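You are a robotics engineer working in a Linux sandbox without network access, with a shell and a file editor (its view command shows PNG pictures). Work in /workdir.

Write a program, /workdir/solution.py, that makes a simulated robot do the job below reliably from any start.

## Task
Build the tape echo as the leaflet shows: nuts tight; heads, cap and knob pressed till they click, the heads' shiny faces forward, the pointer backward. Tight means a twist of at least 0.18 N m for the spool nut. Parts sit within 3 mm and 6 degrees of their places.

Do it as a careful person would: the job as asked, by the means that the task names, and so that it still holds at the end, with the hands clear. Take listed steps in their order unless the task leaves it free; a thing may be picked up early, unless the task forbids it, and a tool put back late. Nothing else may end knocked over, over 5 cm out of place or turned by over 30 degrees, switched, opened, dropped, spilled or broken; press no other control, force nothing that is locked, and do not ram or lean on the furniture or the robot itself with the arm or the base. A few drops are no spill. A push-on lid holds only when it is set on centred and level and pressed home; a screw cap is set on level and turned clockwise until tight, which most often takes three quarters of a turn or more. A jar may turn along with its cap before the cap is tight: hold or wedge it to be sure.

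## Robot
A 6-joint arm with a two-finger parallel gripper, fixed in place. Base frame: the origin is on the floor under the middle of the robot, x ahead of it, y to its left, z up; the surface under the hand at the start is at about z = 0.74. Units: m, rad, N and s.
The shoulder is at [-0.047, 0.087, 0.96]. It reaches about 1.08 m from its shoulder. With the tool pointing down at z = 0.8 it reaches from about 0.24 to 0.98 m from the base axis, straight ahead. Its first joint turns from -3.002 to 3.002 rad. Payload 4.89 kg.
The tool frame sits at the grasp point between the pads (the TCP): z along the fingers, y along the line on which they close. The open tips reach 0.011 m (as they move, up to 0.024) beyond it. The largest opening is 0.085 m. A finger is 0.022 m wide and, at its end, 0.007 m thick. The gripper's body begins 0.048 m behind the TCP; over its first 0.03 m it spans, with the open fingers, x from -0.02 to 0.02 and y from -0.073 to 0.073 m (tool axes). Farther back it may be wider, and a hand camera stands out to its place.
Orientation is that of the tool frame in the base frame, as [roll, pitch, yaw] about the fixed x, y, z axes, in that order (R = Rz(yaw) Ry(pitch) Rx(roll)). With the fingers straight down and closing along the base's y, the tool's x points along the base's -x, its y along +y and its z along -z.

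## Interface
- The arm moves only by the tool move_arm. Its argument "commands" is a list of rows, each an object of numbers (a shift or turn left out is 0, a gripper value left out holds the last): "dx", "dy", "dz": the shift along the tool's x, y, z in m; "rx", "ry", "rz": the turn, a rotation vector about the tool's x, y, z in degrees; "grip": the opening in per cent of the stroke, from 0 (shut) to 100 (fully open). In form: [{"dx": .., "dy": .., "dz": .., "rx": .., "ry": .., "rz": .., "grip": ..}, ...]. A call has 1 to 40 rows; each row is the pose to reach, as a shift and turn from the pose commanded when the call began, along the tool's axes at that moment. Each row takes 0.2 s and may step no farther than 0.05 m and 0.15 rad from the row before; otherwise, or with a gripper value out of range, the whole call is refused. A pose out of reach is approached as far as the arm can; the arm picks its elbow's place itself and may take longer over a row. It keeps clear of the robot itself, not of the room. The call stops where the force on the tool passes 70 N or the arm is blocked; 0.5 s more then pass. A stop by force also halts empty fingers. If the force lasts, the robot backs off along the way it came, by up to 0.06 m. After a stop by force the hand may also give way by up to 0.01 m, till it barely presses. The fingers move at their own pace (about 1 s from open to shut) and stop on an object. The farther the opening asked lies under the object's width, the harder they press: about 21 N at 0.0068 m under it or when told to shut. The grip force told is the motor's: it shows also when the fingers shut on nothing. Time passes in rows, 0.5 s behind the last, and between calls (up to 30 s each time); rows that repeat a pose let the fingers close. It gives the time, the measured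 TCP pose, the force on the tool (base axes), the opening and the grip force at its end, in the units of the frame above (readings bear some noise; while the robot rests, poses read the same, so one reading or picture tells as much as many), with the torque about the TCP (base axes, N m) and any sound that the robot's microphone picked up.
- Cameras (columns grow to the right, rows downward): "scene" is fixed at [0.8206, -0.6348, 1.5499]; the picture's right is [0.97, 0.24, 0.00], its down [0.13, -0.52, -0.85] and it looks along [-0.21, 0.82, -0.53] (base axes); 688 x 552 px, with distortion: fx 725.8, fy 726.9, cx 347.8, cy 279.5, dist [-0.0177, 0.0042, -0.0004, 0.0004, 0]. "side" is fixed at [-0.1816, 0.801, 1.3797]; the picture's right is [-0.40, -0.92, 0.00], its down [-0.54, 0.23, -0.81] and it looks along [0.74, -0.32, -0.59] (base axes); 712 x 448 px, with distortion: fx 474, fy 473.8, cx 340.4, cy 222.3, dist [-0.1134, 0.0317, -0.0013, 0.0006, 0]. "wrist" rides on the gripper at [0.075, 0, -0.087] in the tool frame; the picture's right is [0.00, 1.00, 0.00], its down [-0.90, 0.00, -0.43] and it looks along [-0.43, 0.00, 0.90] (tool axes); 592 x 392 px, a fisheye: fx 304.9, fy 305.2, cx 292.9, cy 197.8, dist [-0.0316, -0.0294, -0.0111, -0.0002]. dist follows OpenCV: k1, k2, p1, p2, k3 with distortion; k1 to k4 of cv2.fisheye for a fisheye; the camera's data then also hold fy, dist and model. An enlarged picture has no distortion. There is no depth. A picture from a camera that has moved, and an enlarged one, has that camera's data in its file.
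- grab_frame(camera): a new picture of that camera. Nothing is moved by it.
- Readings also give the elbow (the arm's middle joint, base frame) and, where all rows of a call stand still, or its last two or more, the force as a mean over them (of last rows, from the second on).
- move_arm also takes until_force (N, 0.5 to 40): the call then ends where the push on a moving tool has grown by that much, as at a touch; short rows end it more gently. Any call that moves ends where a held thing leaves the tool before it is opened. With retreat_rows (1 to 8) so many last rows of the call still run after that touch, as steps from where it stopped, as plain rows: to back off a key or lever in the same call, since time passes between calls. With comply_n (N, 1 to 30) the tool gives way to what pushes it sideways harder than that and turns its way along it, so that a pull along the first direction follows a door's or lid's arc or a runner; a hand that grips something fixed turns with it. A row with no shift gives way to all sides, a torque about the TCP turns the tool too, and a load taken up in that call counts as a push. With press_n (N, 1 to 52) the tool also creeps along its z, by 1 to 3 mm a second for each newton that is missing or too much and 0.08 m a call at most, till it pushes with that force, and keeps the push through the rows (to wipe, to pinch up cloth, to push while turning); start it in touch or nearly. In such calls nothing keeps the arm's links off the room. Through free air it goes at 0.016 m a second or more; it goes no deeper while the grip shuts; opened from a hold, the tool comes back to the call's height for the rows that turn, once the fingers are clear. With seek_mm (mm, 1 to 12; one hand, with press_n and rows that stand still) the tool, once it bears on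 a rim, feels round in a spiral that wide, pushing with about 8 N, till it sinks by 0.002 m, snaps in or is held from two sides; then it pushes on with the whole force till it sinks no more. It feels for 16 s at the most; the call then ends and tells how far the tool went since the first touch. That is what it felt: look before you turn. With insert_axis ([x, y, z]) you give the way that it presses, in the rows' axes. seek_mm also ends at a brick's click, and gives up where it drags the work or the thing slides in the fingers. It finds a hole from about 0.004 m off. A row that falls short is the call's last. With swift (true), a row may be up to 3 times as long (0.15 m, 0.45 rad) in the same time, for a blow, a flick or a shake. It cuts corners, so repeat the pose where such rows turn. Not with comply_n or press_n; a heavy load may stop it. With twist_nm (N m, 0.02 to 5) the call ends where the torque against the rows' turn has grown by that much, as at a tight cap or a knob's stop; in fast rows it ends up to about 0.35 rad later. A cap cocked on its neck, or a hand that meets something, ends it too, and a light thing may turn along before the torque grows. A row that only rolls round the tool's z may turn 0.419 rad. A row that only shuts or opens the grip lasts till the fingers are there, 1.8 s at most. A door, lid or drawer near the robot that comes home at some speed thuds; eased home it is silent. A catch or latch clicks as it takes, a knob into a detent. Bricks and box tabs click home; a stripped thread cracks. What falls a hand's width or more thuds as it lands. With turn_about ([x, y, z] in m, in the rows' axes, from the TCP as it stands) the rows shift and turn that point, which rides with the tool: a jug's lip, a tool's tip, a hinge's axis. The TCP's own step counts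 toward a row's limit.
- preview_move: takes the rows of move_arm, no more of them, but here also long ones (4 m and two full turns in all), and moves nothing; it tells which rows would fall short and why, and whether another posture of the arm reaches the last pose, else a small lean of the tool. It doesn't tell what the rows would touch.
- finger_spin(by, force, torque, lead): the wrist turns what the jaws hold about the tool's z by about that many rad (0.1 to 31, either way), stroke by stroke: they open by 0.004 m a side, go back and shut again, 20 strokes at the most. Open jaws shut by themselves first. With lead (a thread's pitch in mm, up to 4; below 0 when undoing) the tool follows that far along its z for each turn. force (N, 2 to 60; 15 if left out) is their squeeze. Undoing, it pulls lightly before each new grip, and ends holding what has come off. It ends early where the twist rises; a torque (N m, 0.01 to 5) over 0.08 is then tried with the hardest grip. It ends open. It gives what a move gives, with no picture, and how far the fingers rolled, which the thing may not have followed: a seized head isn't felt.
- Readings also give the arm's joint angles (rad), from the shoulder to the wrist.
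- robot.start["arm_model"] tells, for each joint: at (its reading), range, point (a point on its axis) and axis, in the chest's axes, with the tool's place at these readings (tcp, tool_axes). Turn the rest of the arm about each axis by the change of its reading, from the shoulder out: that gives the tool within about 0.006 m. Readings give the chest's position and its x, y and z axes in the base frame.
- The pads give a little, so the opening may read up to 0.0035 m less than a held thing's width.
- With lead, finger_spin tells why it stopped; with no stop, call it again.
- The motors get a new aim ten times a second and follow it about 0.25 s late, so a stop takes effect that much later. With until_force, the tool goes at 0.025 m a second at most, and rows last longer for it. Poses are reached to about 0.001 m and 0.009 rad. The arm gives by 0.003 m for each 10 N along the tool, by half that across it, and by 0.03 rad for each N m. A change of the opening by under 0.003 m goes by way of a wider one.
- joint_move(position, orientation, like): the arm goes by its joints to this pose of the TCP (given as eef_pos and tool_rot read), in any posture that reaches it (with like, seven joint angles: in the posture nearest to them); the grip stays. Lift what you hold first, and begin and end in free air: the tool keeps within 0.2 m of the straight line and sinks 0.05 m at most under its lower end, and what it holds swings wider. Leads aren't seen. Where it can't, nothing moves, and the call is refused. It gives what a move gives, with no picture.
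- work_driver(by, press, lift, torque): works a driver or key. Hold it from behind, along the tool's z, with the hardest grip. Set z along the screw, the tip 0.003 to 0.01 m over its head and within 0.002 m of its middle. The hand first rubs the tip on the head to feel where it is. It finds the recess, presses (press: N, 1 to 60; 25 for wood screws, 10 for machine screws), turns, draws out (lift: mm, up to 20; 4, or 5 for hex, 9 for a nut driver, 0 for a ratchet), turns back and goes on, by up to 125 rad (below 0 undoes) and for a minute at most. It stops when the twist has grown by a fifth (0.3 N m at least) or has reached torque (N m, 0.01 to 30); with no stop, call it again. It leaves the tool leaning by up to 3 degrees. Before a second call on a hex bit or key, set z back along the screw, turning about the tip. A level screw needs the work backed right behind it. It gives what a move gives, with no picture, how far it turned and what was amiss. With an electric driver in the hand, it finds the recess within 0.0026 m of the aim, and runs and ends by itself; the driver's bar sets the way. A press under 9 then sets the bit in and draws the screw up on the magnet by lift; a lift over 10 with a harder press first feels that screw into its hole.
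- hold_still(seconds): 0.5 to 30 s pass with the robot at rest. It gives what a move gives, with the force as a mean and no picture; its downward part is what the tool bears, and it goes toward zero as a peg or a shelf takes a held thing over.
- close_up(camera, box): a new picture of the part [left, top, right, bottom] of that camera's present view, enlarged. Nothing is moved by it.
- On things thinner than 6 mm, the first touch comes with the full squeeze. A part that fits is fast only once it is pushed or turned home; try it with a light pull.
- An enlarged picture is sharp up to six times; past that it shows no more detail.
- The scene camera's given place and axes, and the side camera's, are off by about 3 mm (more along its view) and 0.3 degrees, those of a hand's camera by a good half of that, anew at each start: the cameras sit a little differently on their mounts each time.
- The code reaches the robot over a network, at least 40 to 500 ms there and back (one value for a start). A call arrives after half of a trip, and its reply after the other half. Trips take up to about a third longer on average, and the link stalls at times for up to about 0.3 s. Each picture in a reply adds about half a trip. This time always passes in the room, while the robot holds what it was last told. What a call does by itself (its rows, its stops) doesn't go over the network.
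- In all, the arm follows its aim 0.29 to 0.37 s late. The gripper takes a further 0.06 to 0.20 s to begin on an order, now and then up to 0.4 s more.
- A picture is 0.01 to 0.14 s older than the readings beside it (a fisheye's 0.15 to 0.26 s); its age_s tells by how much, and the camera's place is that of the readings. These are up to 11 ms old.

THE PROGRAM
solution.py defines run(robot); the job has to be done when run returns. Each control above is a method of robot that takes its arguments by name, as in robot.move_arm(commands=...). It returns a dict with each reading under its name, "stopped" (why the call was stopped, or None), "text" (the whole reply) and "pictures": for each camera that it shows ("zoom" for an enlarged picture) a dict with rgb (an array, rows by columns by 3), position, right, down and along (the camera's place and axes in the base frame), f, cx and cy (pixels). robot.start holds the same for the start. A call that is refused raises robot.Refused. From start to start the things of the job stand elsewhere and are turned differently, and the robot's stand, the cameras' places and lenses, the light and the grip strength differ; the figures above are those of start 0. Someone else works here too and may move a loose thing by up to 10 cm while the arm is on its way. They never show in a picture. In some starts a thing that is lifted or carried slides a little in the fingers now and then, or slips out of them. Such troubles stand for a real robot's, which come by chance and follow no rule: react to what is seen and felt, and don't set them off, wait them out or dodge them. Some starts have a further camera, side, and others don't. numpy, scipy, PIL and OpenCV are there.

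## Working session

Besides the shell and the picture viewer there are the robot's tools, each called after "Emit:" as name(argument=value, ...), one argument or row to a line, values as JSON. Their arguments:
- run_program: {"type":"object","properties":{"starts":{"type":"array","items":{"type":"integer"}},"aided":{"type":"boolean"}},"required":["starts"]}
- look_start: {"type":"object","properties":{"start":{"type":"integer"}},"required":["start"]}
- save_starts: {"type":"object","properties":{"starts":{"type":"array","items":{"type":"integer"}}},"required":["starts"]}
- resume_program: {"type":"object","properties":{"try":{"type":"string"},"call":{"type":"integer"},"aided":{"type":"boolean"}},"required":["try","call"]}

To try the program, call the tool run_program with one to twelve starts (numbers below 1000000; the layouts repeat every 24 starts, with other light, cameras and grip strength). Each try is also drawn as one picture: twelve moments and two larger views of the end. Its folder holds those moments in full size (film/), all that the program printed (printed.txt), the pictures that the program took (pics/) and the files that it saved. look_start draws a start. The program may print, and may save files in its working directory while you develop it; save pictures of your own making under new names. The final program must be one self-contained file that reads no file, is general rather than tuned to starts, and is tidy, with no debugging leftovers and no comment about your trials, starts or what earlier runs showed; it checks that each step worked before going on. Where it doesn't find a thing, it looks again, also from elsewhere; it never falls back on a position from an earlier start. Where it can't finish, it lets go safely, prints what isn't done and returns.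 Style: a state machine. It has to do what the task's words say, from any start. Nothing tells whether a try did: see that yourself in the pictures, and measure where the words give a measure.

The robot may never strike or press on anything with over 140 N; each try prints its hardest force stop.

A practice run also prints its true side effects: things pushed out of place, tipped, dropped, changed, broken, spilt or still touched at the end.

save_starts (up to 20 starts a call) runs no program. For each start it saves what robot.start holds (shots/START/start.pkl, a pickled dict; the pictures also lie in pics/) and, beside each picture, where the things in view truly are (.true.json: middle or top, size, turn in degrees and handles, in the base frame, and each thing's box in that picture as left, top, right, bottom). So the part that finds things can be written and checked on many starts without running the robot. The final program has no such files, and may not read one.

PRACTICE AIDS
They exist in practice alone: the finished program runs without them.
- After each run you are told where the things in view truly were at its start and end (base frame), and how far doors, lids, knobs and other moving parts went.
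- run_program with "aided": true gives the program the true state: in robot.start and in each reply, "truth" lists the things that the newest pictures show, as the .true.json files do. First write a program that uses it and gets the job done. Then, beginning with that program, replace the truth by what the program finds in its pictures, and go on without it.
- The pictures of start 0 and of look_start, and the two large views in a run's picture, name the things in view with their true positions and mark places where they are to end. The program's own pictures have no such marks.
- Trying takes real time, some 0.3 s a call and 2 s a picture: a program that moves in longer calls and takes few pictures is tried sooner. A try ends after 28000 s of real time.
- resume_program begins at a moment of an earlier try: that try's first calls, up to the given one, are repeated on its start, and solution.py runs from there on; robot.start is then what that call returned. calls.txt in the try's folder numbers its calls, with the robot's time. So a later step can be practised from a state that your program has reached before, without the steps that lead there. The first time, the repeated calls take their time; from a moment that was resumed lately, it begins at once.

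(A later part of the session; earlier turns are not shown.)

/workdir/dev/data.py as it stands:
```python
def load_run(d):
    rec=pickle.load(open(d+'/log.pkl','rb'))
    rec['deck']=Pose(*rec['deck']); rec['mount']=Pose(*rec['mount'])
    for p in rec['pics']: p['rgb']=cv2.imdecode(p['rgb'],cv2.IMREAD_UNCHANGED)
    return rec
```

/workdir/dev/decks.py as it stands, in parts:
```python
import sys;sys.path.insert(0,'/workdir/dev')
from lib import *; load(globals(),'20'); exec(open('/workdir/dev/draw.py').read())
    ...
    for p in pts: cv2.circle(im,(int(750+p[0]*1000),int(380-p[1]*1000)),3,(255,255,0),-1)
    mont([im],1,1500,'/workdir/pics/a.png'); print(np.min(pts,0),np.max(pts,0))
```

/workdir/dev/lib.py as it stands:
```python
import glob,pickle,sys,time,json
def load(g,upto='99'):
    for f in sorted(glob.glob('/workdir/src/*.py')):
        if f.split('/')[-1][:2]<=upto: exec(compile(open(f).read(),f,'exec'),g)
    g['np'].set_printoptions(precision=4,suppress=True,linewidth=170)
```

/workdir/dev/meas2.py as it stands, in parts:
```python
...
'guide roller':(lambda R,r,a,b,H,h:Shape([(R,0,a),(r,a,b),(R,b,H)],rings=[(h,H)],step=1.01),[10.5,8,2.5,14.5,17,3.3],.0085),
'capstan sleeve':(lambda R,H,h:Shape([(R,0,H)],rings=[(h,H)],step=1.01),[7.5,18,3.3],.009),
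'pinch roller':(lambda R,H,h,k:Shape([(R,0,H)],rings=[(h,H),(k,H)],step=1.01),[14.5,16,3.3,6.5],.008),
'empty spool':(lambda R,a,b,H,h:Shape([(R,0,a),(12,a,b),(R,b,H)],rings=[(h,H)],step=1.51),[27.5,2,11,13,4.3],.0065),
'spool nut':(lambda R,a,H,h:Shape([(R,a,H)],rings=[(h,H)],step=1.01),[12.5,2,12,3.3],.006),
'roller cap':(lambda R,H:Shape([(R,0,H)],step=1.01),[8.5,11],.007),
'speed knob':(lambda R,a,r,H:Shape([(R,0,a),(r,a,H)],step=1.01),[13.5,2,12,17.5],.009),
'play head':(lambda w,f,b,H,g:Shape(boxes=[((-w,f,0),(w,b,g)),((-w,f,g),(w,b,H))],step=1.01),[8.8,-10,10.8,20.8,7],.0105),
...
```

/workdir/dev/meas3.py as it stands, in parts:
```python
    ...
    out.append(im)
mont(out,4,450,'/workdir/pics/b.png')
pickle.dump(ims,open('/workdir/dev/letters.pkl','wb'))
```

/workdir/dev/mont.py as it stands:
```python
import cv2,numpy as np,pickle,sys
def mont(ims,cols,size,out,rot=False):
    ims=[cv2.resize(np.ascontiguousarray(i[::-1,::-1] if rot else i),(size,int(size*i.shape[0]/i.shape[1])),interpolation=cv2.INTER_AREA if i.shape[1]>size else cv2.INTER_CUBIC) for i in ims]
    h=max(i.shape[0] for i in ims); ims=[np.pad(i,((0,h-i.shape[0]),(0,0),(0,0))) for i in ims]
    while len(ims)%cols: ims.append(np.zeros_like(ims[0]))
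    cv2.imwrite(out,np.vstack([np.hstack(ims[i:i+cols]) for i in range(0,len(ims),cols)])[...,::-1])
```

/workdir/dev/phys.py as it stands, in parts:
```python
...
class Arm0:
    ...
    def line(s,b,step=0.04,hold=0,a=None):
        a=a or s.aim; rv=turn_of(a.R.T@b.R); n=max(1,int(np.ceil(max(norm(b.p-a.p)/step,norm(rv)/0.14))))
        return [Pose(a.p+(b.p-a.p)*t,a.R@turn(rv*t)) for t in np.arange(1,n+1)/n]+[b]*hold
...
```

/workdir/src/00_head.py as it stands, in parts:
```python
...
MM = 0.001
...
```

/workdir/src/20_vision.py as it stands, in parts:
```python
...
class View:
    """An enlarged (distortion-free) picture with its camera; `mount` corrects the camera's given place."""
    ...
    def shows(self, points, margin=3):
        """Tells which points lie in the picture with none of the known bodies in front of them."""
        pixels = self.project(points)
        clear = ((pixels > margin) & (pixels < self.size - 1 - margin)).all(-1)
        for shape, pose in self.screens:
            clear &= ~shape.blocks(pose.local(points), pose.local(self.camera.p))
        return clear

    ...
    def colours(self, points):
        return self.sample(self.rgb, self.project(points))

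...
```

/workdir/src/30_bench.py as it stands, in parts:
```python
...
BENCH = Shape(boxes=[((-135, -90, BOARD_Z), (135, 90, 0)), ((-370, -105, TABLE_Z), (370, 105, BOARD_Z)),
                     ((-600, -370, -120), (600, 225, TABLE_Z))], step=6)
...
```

```bash
cd /workdir; cat > /tmp/m.py <<'EOF'
import sys;sys.path.insert(0,'/workdir/dev')
from lib import *; load(globals(),'60'); exec(open('/workdir/dev/data.py').read())
from mont import mont
ims=[]
for d in sorted(glob.glob('/workdir/runs/01[45]_*')):
    r=load_run(d)
    for p in r['pics']:
        if p['tag']=='close' and p['truth']['tilt']>25 and ('head' in p['truth']['name'] and d[-2:] in('12','15','20') or p['truth']['name'] in('speed knob','roller cap','spool nut','capstan sleeve')):
            im=(255*(p['rgb'][110:-110,110:-110]/255)**.7).astype('u1').copy(); cv2.putText(im,d[-2:]+p['truth']['name'],(5,20),0,.7,(255,255,0),2); ims.append(im)
print(len(ims)); mont(ims,9,215,'/workdir/pics/a.png')
L=pickle.load(open('/workdir/dev/letters.pkl','rb')); out=[]
for im in L[:3]:
    im=np.clip(255*(im/im.max())**.7,0,255).astype('u1').copy()
    for k in range(0,601,50): cv2.line(im,(k,0),(k,600),(0,0,255),1); cv2.line(im,(0,k),(500,k),(0,0,255),1)
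    out.append(im)
mont(out,3,400,'/workdir/pics/b.png')
EOF
python3 /tmp/m.py
```

```text
24
```

View /workdir/pics/a.png

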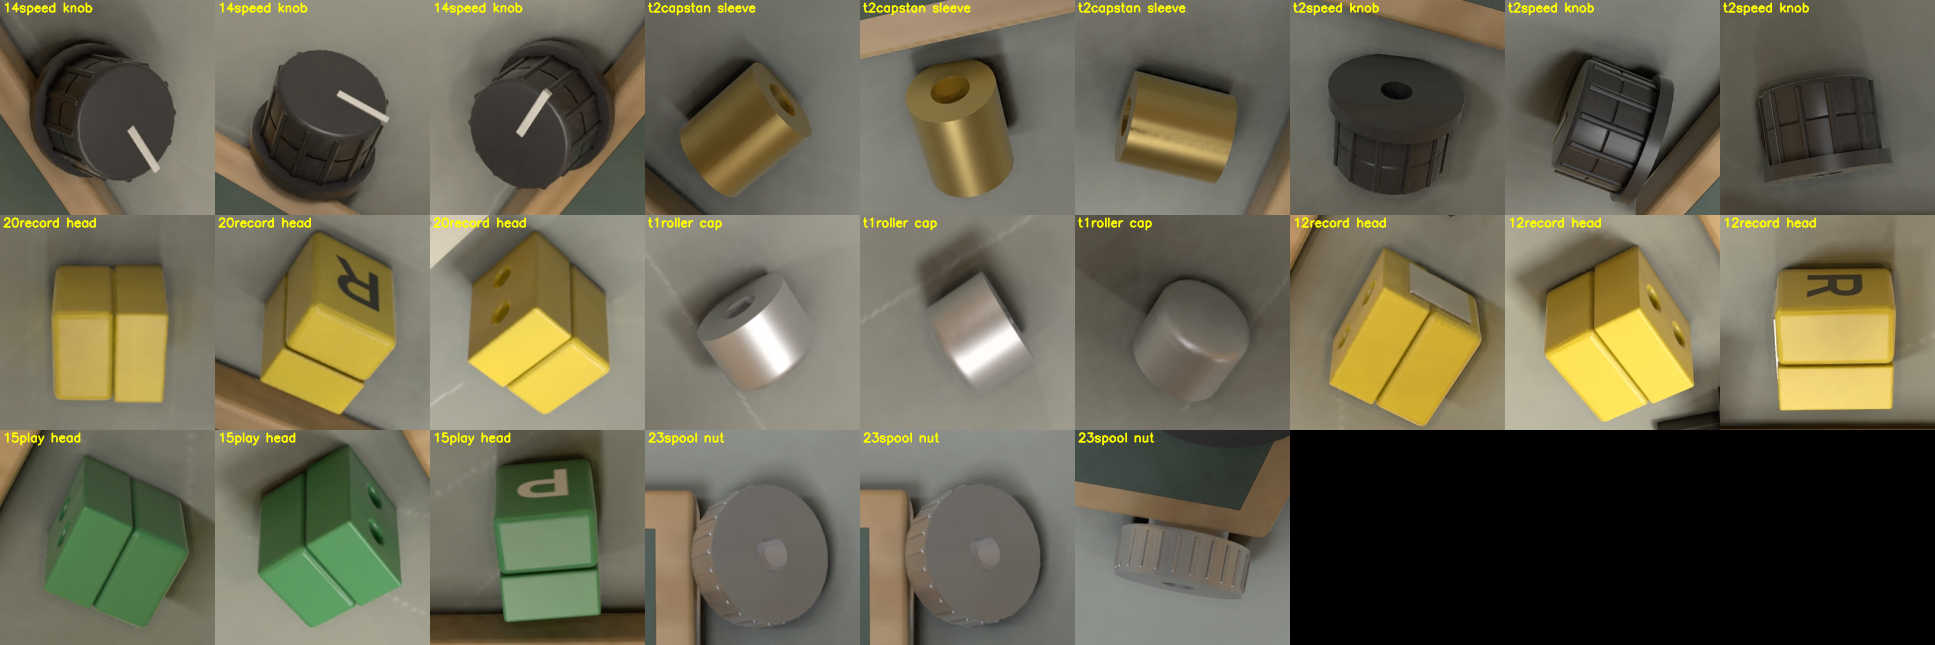

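View /workdir/pics/b.png

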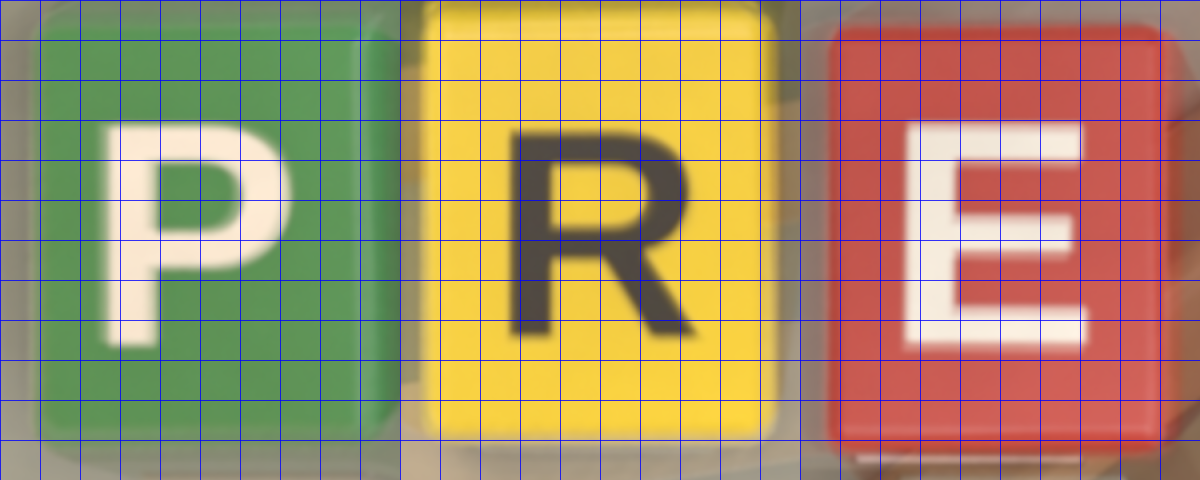

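```bash
cd /workdir; cat > /tmp/m.py <<'EOF'
import sys;sys.path.insert(0,'/workdir/dev')
from lib import *; load(globals(),'60'); exec(open('/workdir/dev/data.py').read())
S={}
def f(c): c=np.log(np.asarray(c)+8); return np.stack([c.mean(-1),c[...,0]-c[...,1],c[...,2]-c[...,1]],-1)
for d in sorted(glob.glob('/workdir/runs/01[45]_*')):
    r=load_run(d); D=r['deck']; pl=[];tb=[];mat=[];wood=[]
    V=[(View(p,r['mount']),p) for p in r['pics'] if p['tag']!='scene']
    for v,p in V:
        v.screens=[(BENCH,D)]
        for L,pts in ((pl,[(x,y,0.5) for x in range(-120,121,20) for y in(-80,-25,0,20)]),(tb,[(x,y,-61) for x in range(-450,451,30) for y in(-130,-170,-220)]),(mat,[(s*x,y,-49) for s in(-1,1) for x in range(160,350,20) for y in(-70,-30,10,50)]),(wood,[(x,-101,-49.5) for x in range(-350,351,20)])):
            P=D(np.array(pts)*MM); P=P[v.shows(P)]
            if len(P)>6: L.append(f(np.median(v.colours(P),0)))
    W=np.median(pl[:6],0)
    print(d[-7:],'plate',W.round(2),np.std(pl,0).round(2),'table',(np.median(tb,0)-W).round(2),np.std(tb,0).round(2))
    for n,L in (('table',tb),('mat',mat),('wood',wood)): S.setdefault(n,[]).extend(np.array(L)-W)
    for t in r['truth0']:
        if t['tilt']>5: continue
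        sz=np.array(t['size']); rad=.3*sz[:2].min() if 'head' not in t['name'] else .0075
        if 'pinch' in t['name'] or 'cover' in t['name']: rad=.011
        a=np.linspace(0,6.28,24); P=np.array(t['centre'])+np.c_[rad*np.cos(a),rad*np.sin(a),0*a+sz[2]/2]
        for v,p in V:
            if v.shows(P).all() and p['tag']!='deck': S.setdefault(t['name'],[]).append(f(np.median(v.colours(P),0))-W)
for k,L in S.items(): print('%15s'%k,len(L),*[np.percentile(np.array(L)[:,i],[1,10,50,90,99]).round(2) for i in range(3)])
EOF
python3 /tmp/m.py
```

```text
_start0 plate [ 5.09  0.08 -0.16] [0.19 0.01 0.02] table [-0.4  -0.05  0.04] [0.06 0.03 0.01]
start14 plate [ 5.14  0.09 -0.2 ] [0.13 0.01 0.02] table [-0.4  -0.06  0.05] [0.07 0.   0.01]
_start2 plate [ 5.2   0.05 -0.14] [0.2  0.01 0.02] table [-0.46 -0.05  0.04] [0.1  0.   0.02]
start20 plate [ 5.26  0.07 -0.16] [0.16 0.01 0.01] table [-0.39 -0.05  0.04] [0.07 0.   0.  ]
_start1 plate [ 5.14  0.08 -0.16] [0.18 0.01 0.03] table [-0.41 -0.06  0.04] [0.13 0.02 0.02]
start12 plate [ 5.45  0.07 -0.2 ] [0.16 0.04 0.04] table [-0.39 -0.04  0.03] [0.09 0.   0.01]
start15 plate [ 5.37  0.07 -0.19] [0.11 0.01 0.02] table [-0.47 -0.05  0.04] [0.09 0.   0.  ]
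start17 plate [ 5.29  0.06 -0.16] [0.17 0.01 0.02] table [-0.43 -0.05  0.05] [0.13 0.01 0.03]
start23 plate [ 5.16  0.03 -0.1 ] [0.13 0.01 0.01] table [-0.4  -0.06  0.05] [0.07 0.   0.01]
_start5 plate [ 4.99  0.07 -0.14] [0.16 0.01 0.02] table [-0.43 -0.06  0.05] [0.12 0.01 0.02]
_start6 plate [ 5.27  0.07 -0.19] [0.18 0.01 0.02] table [-0.48 -0.05  0.04] [0.1  0.01 0.  ]
_start9 plate [ 5.43  0.04 -0.16] [0.14 0.03 0.06] table [-0.37 -0.04  0.04] [0.07 0.01 0.01]
          table 152 [-0.74 -0.53 -0.41 -0.29 -0.19] [-0.09 -0.06 -0.05 -0.04 -0.02] [0.02 0.03 0.04 0.05 0.1 ]
            mat 204 [-1.43 -1.25 -1.11 -0.93 -0.83] [-0.26 -0.22 -0.2  -0.18  0.03] [-0.05 -0.01  0.01  0.03  0.05]
           wood 135 [-0.66 -0.58 -0.44 -0.27 -0.2 ] [0.14 0.16 0.18 0.21 0.21] [-0.24 -0.23 -0.19 -0.15 -0.13]
      play head 41 [-1.22 -1.07 -0.63 -0.4  -0.3 ] [-0.71 -0.67 -0.52 -0.37 -0.3 ] [-0.49 -0.43 -0.28 -0.15 -0.06]
      spool nut 87 [-0.9  -0.44  0.04  0.33  0.43] [-0.08 -0.06 -0.03  0.04  0.1 ] [-0.06  0.01  0.12  0.16  0.2 ]
    record head 34 [-0.89 -0.72 -0.45 -0.21 -0.12] [0.02 0.09 0.12 0.16 0.18] [-1.35 -1.24 -0.94 -0.57 -0.46]
    empty spool 40 [-1.11 -0.95 -0.6  -0.31  0.1 ] [-0.53 -0.47 -0.32 -0.2  -0.12] [0.27 0.37 0.48 0.56 0.59]
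   pinch roller 38 [-1.82 -1.64 -1.35 -1.17 -1.05] [-0.04 -0.03 -0.02  0.01  0.05] [0.03 0.08 0.11 0.12 0.13]
   guide roller 107 [-0.4  -0.16  0.05  0.26  0.31] [-0.07 -0.03 -0.01  0.01  0.03] [0.   0.03 0.06 0.08 0.19]
     roller cap 42 [-0.82 -0.65 -0.25  0.04  0.16] [-0.05 -0.04 -0.01  0.06  0.09] [-0.03 -0.01  0.08  0.13  0.14]
     speed knob 42 [-1.56 -1.4  -1.12 -0.62 -0.46] [-0.06 -0.05 -0.01  0.04  0.04] [0.04 0.05 0.11 0.14 0.16]
 capstan sleeve 37 [-1.29 -0.84 -0.55  0.05  0.14] [-0.06 -0.    0.17  0.24  0.27] [-0.67 -0.63 -0.5  -0.34 -0.23]
     erase head 38 [-1.25 -0.96 -0.77 -0.42 -0.28] [0.46 0.56 0.72 1.03 1.09] [-0.14 -0.05  0.07  0.09  0.11]
     full spool 30 [-1.21 -1.13 -0.79 -0.44 -0.12] [0.33 0.44 0.89 0.99 1.  ] [-0.11 -0.09 -0.02  0.09  0.14]
     head cover 21 [-1.78 -1.65 -1.21 -1.04 -0.8 ] [-0.06 -0.05 -0.03 -0.02  0.01] [0.03 0.06 0.1  0.12 0.13]
```

```bash
cd /workdir && ls -la . src dev runs && cat src/00_head.py src/10_shapes.py src/20_vision.py
```

```text
.:
total 72
drwxr-xr-x  8 agent agent  4096 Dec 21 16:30 .
drwxr-xr-x 22 root  root   4096 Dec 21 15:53 ..
drwxr-xr-x  2 agent agent  4096 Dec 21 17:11 dev
drwxr-xr-x  2 agent agent  4096 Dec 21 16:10 pics
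drwxr-xr-x 37 agent agent  4096 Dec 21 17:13 runs
drwxr-xr-x 26 agent agent  4096 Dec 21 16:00 shots
-rw-r--r--  1 agent agent 34264 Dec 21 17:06 solution.py
drwxr-xr-x  2 agent agent  4096 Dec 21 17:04 src
drwxr-xr-x  3 agent agent  4096 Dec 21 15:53 start0
-rw-r--r--  1 agent agent   665 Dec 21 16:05 tools_truth.py

dev:
total 14144
drwxr-xr-x 2 agent agent     4096 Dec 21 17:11 .
drwxr-xr-x 8 agent agent     4096 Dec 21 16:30 ..
-rw-r--r-- 1 agent agent     2936 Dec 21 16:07 base.py
-rw-r--r-- 1 agent agent      240 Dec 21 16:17 cal0.npy
-rw-r--r-- 1 agent agent     2990 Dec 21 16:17 cal0.py
-rw-r--r-- 1 agent agent      225 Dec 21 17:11 data.py
-rw-r--r-- 1 agent agent     1730 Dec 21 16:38 decks.pkl
-rw-r--r-- 1 agent agent     2571 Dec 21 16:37 decks.py
-rw-r--r-- 1 agent agent      425 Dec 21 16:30 draw.py
-rw-r--r-- 1 agent agent      113 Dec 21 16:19 hdr.py
-rw-r--r-- 1 agent agent     3002 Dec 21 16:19 kin.py
-rw-r--r-- 1 agent agent 14400314 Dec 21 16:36 letters.pkl
-rw-r--r-- 1 agent agent      259 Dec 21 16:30 lib.py
-rw-r--r-- 1 agent agent     2862 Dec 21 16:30 meas.py
-rw-r--r-- 1 agent agent     2241 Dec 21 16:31 meas2.py
-rw-r--r-- 1 agent agent     2452 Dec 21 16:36 meas3.py
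-rw-r--r-- 1 agent agent      521 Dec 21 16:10 mont.py
-rw-r--r-- 1 agent agent     2910 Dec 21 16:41 phys.py
-rw-r--r-- 1 agent agent      280 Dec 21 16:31 play.pkl
-rw-r--r-- 1 agent agent      280 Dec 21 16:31 reco.pkl
-rw-r--r-- 1 agent agent     1421 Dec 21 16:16 vis0.py

runs:
total 148
drwxr-xr-x 37 agent agent 4096 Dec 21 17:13 .
drwxr-xr-x  8 agent agent 4096 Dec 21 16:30 ..
drwxr-xr-x  4 agent agent 4096 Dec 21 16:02 003_start0
drwxr-xr-x  4 agent agent 4096 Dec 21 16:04 004_start0
drwxr-xr-x  4 agent agent 4096 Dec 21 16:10 005_start0
drwxr-xr-x  4 agent agent 4096 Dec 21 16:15 006_start0
drwxr-xr-x  4 agent agent 4096 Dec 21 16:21 007_start0
drwxr-xr-x  4 agent agent 4096 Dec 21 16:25 008_start0
drwxr-xr-x  4 agent agent 4096 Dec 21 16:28 009_start0
drwxr-xr-x  4 agent agent 4096 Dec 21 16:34 010_start1
drwxr-xr-x  4 agent agent 4096 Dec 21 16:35 010_start15
drwxr-xr-x  4 agent agent 4096 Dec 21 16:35 010_start17
drwxr-xr-x  4 agent agent 4096 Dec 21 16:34 010_start2
drwxr-xr-x  4 agent agent 4096 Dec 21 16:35 010_start9
drwxr-xr-x  4 agent agent 4096 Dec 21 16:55 011_start0
drwxr-xr-x  4 agent agent 4096 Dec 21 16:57 012_start0
drwxr-xr-x  4 agent agent 4096 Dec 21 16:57 012_start1
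drwxr-xr-x  4 agent agent 4096 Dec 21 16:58 012_start2
drwxr-xr-x  4 agent agent 4096 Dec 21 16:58 012_start3
drwxr-xr-x  4 agent agent 4096 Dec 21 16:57 012_start4
drwxr-xr-x  4 agent agent 4096 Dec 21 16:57 012_start5
drwxr-xr-x  4 agent agent 4096 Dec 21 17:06 013_start0
drwxr-xr-x  4 agent agent 4096 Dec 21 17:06 013_start14
drwxr-xr-x  4 agent agent 4096 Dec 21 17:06 013_start2
drwxr-xr-x  4 agent agent 4096 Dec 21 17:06 013_start20
drwxr-xr-x  4 agent agent 4096 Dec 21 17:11 014_start0
drwxr-xr-x  4 agent agent 4096 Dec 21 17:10 014_start14
drwxr-xr-x  4 agent agent 4096 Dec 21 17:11 014_start2
drwxr-xr-x  4 agent agent 4096 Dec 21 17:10 014_start20
drwxr-xr-x  4 agent agent 4096 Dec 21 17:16 015_start1
drwxr-xr-x  4 agent agent 4096 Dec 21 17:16 015_start12
drwxr-xr-x  4 agent agent 4096 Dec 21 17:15 015_start15
drwxr-xr-x  4 agent agent 4096 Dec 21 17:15 015_start17
drwxr-xr-x  4 agent agent 4096 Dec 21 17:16 015_start23
drwxr-xr-x  4 agent agent 4096 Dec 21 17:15 015_start5
drwxr-xr-x  4 agent agent 4096 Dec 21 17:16 015_start6
drwxr-xr-x  4 agent agent 4096 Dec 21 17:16 015_start9

src:
total 52
drwxr-xr-x 2 agent agent  4096 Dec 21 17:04 .
drwxr-xr-x 8 agent agent  4096 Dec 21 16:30 ..
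-rw-r--r-- 1 agent agent  2288 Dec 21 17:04 00_head.py
-rw-r--r-- 1 agent agent  4855 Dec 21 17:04 10_shapes.py
-rw-r--r-- 1 agent agent  7120 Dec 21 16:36 20_vision.py
-rw-r--r-- 1 agent agent  2789 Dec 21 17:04 30_bench.py
-rw-r--r-- 1 agent agent 10085 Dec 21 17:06 50_arm.py
-rw-r--r-- 1 agent agent  4493 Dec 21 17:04 60_world.py
"""Builds the tape echo as its leaflet shows.

Everything is found with the cameras by fitting measured shapes to the edges in the pictures. A state
machine then takes each part through look, pick, (set upright,) place, fit and check.
Lengths are in metres, except in the shape tables, which are in millimetres.
"""
import itertools

import cv2
import numpy as np
from numpy.lib.stride_tricks import sliding_window_view
from scipy import ndimage
from scipy.spatial.transform import Rotation

MM = 0.001
DEG = np.pi / 180
UP = np.array([0.0, 0.0, 1.0])


# ---------------------------------------------------------------- geometry

def dot(a, b):
    return (a * b).sum(-1)


def norm(v):
    return np.sqrt(dot(np.asarray(v), np.asarray(v)))


def unit(v):
    return v / np.maximum(norm(v), 1e-12)[..., None]


def turn(vector):
    """Rotation matrix of a rotation vector (or of many)."""
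    vector = np.asarray(vector, float)
    return Rotation.from_rotvec(vector.reshape(-1, 3)).as_matrix().reshape(vector.shape + (3,))


def turn_of(matrix):
    return Rotation.from_matrix(matrix.reshape(-1, 3, 3)).as_rotvec().reshape(matrix.shape[:-1])


def spin(angle):
    return turn(np.asarray(angle, float)[..., None] * UP)


def swing(a, b):
    """The shortest rotation that takes direction a to direction b."""
    axis = np.cross(a, b) + [1e-12, 0, 0]
    return turn(unit(axis) * np.arctan2(norm(axis), dot(a, b))[..., None])


def wrap(angle):
    return (angle + np.pi) % (2 * np.pi) - np.pi


def heading(v):
    return np.arctan2(v[..., 1], v[..., 0])


class Pose:
    """A rigid placement: position p and rotation matrix R."""

    def __init__(self, p=(0, 0, 0), R=None):
        self.p = np.array(p, float)
        self.R = np.eye(3) if R is None else np.array(R, float)

    def __matmul__(self, other):
        return Pose(self.p + self.R @ other.p, self.R @ other.R)

    def __call__(self, points):
        return self.p + np.asarray(points, float) @ self.R.T

    def local(self, points):
        return (np.asarray(points, float) - self.p) @ self.R

    def inverse(self):
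        return Pose(-self.p @ self.R, self.R.T)

    def moved(self, shift):
        return Pose(self.p + shift, self.R)

    def tilt(self):
        return np.arccos(np.clip(self.R[2, 2], -1, 1))


# ---------------------------------------------------------------- shapes

class Shape:
    """A body made of upright cylinders and boxes, with further lines drawn on it (all in mm).

    cylinders: (radius, bottom, top[, x, y]); boxes: (lowest corner, highest corner);
    rings: (radius, height[, x, y]); lines: open or closed chains of points.
    """

    def __init__(self, cylinders=(), boxes=(), rings=(), lines=(), step=1.5, edged=True):
        self.cylinders = np.array([(*c, 0, 0)[:5] for c in cylinders], float).reshape(-1, 5) * MM
        self.boxes = np.array(boxes, float).reshape(-1, 2, 3) * MM
        self.step = step * MM
        circles = [np.array((*r, 0, 0)[:4]) * MM for r in rings]
        segments = [np.array(pair, float) * MM for line in lines for pair in zip(line, line[1:])]
        if edged:
            circles += [(r, z, x, y) for r, z0, z1, x, y in self.cylinders for z in (z0, z1)]
            for box in self.boxes:
                corners = np.array(list(itertools.product(*box.T)))
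                segments += [corners[[i, i | k]] for i in range(8) for k in (1, 2, 4) if not i & k]
        points, tangents = [np.zeros((0, 3))], [np.zeros((0, 3))]
        for r, z, x, y in circles:
            a = np.linspace(0, 2 * np.pi, max(12, int(2 * np.pi * r / self.step)), endpoint=False)
            points.append(np.c_[x + r * np.cos(a), y + r * np.sin(a), 0 * a + z])
            tangents.append(np.c_[-np.sin(a), np.cos(a), 0 * a])
        for a, b in segments:
            t = self._shares(norm(b - a))
            points.append(a + t[:, None] * (b - a))
            tangents.append(np.tile(unit(b - a), (len(t), 1)))
        self.points, self.tangents = np.vstack(points), np.vstack(tangents)
        flanks = [(r, z0 + t * (z1 - z0), x, y, s) for r, z0, z1, x, y in self.cylinders if edged
                  for t in self._shares(z1 - z0) for s in (-1, 1)]
        self.flanks = np.array(flanks).reshape(-1, 5)
        corners = np.vstack([self.points, *self.boxes, *([(x - r, y - r, z0), (x + r, y + r, z1)]
                                                         for r, z0, z1, x, y in self.cylinders)])
        self.bounds = corners.min(0), corners.max(0)
        self.middle = (self.bounds[0] + self.bounds[1]) / 2
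        self.radius = norm((self.points if len(self.points) else corners) - self.middle).max()

    def _shares(self, length):
        n = max(1, int(round(length / self.step)))
        return (np.arange(n) + 0.5) / n

    def blocks(self, points, eye, slack=0.15 * MM):
        """Tells which points the body hides from the eye (both in the body's frame)."""
        way = eye - points + 1e-12
        hidden = np.zeros(way.shape[:-1], bool)
        for r, z0, z1, x, y in self.cylinders:
            flat, run = points[..., :2] - (x, y), way[..., :2]
            a, b = dot(run, run), dot(flat, run)
            square = b * b - a * (dot(flat, flat) - (r - slack) ** 2)
            root = np.sqrt(np.maximum(square, 0))
            t0, t1 = (z0 + slack - points[..., 2]) / way[..., 2], (z1 - slack - points[..., 2]) / way[..., 2]
            enter = np.maximum(np.maximum((-b - root) / a, np.minimum(t0, t1)), 0)
            hidden |= (square > 0) & (enter < np.minimum(np.minimum((root - b) / a, np.maximum(t0, t1)), 1))
        for low, high in self.boxes:
            t0, t1 = (low + slack - points) / way, (high - slack - points) / way
            hidden |= np.maximum(np.minimum(t0, t1).max(-1), 0) < np.minimum(np.maximum(t0, t1).min(-1), 1)
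        return hidden

    def outline(self, eye):
        """Edge points, their directions and their visibility from eyes (..., 3) in the body's frame."""
        eye = eye[..., None, :]
        r, z, x, y, side = self.flanks.T
        away = eye[..., :2] - np.c_[x, y]
        a = heading(away) + side * np.arccos(np.minimum(r / norm(away), 1))
        flank = np.stack([x + r * np.cos(a), y + r * np.sin(a), 0 * a + z], -1)
        points = np.concatenate([np.broadcast_to(self.points, eye.shape[:-2] + self.points.shape), flank], -2)
        tangents = np.vstack([self.tangents, np.tile(UP, (len(r), 1))])
        end_on = np.abs(dot(unit(eye - points), tangents)) > 0.95
        return points, tangents, ~self.blocks(points, eye) & ~end_on

    def distance(self, points):
        """Signed distance of points (in the body's frame) from the body."""
        best = np.full(points.shape[:-1], np.inf)
        gaps = [np.abs(points - (low + high) / 2) - (high - low) / 2 for low, high in self.boxes]
        gaps += [np.stack([norm(points[..., :2] - (x, y)) - r,
                           np.abs(points[..., 2] - (z0 + z1) / 2) - (z1 - z0) / 2], -1)
                 for r, z0, z1, x, y in self.cylinders]
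        for gap in gaps:
            best = np.minimum(best, norm(np.maximum(gap, 0)) + np.minimum(gap.max(-1), 0))
        return best


# ---------------------------------------------------------------- pictures and fitting

class View:
    """An enlarged (distortion-free) picture with its camera; `mount` corrects the camera's given place."""

    def __init__(self, picture, mount):
        axes = np.array([picture["right"], picture["down"], picture["along"]], float).T
        self.given = Pose(picture["position"], Rotation.from_matrix(axes).as_matrix())
        self.camera = self.given @ mount
        self.f = float(picture["f"])
        self.centre = np.array([picture["cx"], picture["cy"]]) - 0.5
        self.rgb = cv2.GaussianBlur(np.asarray(picture["rgb"], np.float32), (0, 0), 0.9)
        self.tone = np.log(self.rgb + 20)
        self.size = np.array(self.rgb.shape[1::-1])
        self.screens = []

    def project(self, points):
        q = self.camera.local(points)
        return self.centre + self.f * q[..., :2] / np.maximum(q[..., 2:], 1e-3)

    def rays(self, pixels):
        q = (pixels - self.centre) / self.f
        return unit(np.concatenate([q, np.ones_like(q[..., :1])], -1)) @ self.camera.R.T

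    def on_level(self, pixels, z):
        rays = self.rays(pixels)
        return self.camera.p + rays * (z - self.camera.p[2]) / np.minimum(rays[..., 2:], -1e-3)

    def scale(self, point):
        """Pixels for a metre at a point."""
        return self.f / max(self.camera.local(point)[2], 0.01)

    def shows(self, points, margin=3):
        """Tells which points lie in the picture with none of the known bodies in front of them."""
        pixels = self.project(points)
        clear = ((pixels > margin) & (pixels < self.size - 1 - margin)).all(-1)
        for shape, pose in self.screens:
            clear &= ~shape.blocks(pose.local(points), pose.local(self.camera.p))
        return clear

    def sample(self, image, pixels):
        flat = pixels.reshape(-1, pixels.shape[-2], 2).astype(np.float32)
        values = cv2.remap(image, flat, None, cv2.INTER_LINEAR, borderMode=cv2.BORDER_REPLICATE)
        return values.reshape(pixels.shape[:-1] + image.shape[2:])

    def colours(self, points):
        return self.sample(self.rgb, self.project(points))

    def edges(self, shape, pose, reach):
        """Looks for the shape's edges within `reach` of where the pose puts them.

        Gives the edge points, the normals of the planes through the eye and the edges found, the
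        points' distances from these planes and a trust in each from 0 to 1.
        """
        points, tangents, seen = shape.outline(pose.local(self.camera.p))
        points, tangents = pose(points[seen]), tangents[seen] @ pose.R.T
        seen = self.shows(points)
        points, tangents = points[seen], tangents[seen]
        if not len(points):
            return points, points, np.zeros(0), np.zeros(0)
        pixels = self.project(points)
        along = unit(self.project(points + 1e-4 * tangents) - pixels)
        across = along[:, ::-1] * (-1, 1)
        span = max(1.5, reach * self.scale(points.mean(0)))
        stride = max(0.5, min(1.0, span / 12))
        lag = int(round(1.25 / stride))
        steps = stride * np.arange(-int(span / stride) - lag - 1, int(span / stride) + lag + 2)
        line = pixels[:, None] + across[:, None] * steps[:, None]
        wide = np.clip(0.25 * shape.step * self.scale(points.mean(0)), 1, 3)
        strips = np.array([self.sample(self.tone, line + k * wide * along[:, None]) for k in (-1, 0, 1)])
        jumps = strips[:, :, 2 * lag:] - strips[:, :, :-2 * lag]
        jump = np.maximum(norm(jumps.mean(0)) - 0.5 * norm(jumps[0] - jumps[2]), 0)
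        before, here, after = jump[:, :-2], jump[:, 1:-1], jump[:, 2:]
        steps = steps[lag + 1:-lag - 1]
        trust = here ** 2 / (here ** 2 + 0.07 ** 2) * ((here >= before) & (here > after))
        merit = trust * here ** 0.25 * np.exp(-0.8 * (steps / span) ** 2)
        k = np.arange(len(points)), merit.argmax(1)
        fine = 0.5 * (before[k] - after[k]) / np.minimum(before[k] - 2 * here[k] + after[k], -1e-6)
        found = pixels + across * (steps[k[1]] + stride * np.clip(fine, -1, 1))[:, None]
        normals = unit(np.cross(self.rays(found), self.rays(found + along)))
        return points, normals, dot(normals, points - self.camera.p), trust[k]


def fit(shape, pose, views, reaches, stiff=np.zeros(6), frame=np.eye(3)):
    """Moves the pose until the shape's edges lie on those in the views.

    `stiff` holds the pose near its start: three shifts and three turns along the axes of `frame`,
    each as a number of edge points that pull it back.
    """
    start, lever = pose, shape.radius
    for reach in reaches:
        points, normals, misses, trust = map(np.concatenate, zip(*(v.edges(shape, pose, reach) for v in views)))
        if len(points) < 8:
            break
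        slopes = np.c_[normals @ frame, np.cross(points - pose.p, normals) @ frame / lever]
        drift = np.r_[(pose.p - start.p) @ frame, turn_of(pose.R @ start.R.T) @ frame * lever]
        step = np.zeros(6)
        for width in (0.7, 0.45, 0.3):
            weights = trust / (1 + ((misses + slopes @ step) / (width * reach)) ** 2) ** 2
            normal = slopes.T * weights @ slopes + np.diag(stiff + 0.05)
            step = -np.linalg.solve(normal, slopes.T @ (weights * misses) + stiff * drift)
        pose = Pose(pose.p + frame @ step[:3], turn(frame @ step[3:] / lever) @ pose.R)
    return pose


def support(shape, pose, views, slack=0.3 * MM):
    """The share of the shape's visible edges that the views show, from 0 to 1."""
    _, _, misses, trust = map(np.concatenate, zip(*(v.edges(shape, pose, 1.5 * slack) for v in views)))
    return float((trust * np.exp(-0.5 * (misses / slack) ** 2)).sum() / (len(trust) + 10))


def calibrate(shape, pose, mount, views, reaches):
    """Fits a level body's place and the camera's true place on its mount to views from several sides."""
    lever = 0.2
    doubt = np.r_[np.full(4, 1e-3), np.full(3, 0.1), np.full(3, 0.8)]
    for reach in reaches:
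        found = []
        for view in views:
            view.camera = view.given @ mount
            points, normals, misses, trust = view.edges(shape, pose, reach)
            axes = view.given.R
            found.append((np.c_[normals, np.cross(points - pose.p, normals)[:, 2] / lever, -normals @ axes,
                                np.cross(normals, points - view.camera.p) @ axes / lever], misses, trust))
        slopes, misses, trust = map(np.concatenate, zip(*found))
        drift = np.r_[np.zeros(4), mount.p, turn_of(mount.R) * lever]
        step = np.zeros(10)
        for width in (0.7, 0.45, 0.3):
            weights = trust / (1 + ((misses + slopes @ step) / (width * reach)) ** 2) ** 2
            step = -np.linalg.solve(slopes.T * weights @ slopes + np.diag(doubt),
                                    slopes.T @ (weights * misses) + doubt * drift)
        pose = Pose(pose.p + step[:3], spin(step[3] / lever) @ pose.R)
        mount = Pose(mount.p + step[4:7], turn(step[7:] / lever) @ mount.R)
    for view in views:
        view.camera = view.given @ mount
    return pose, mount
```

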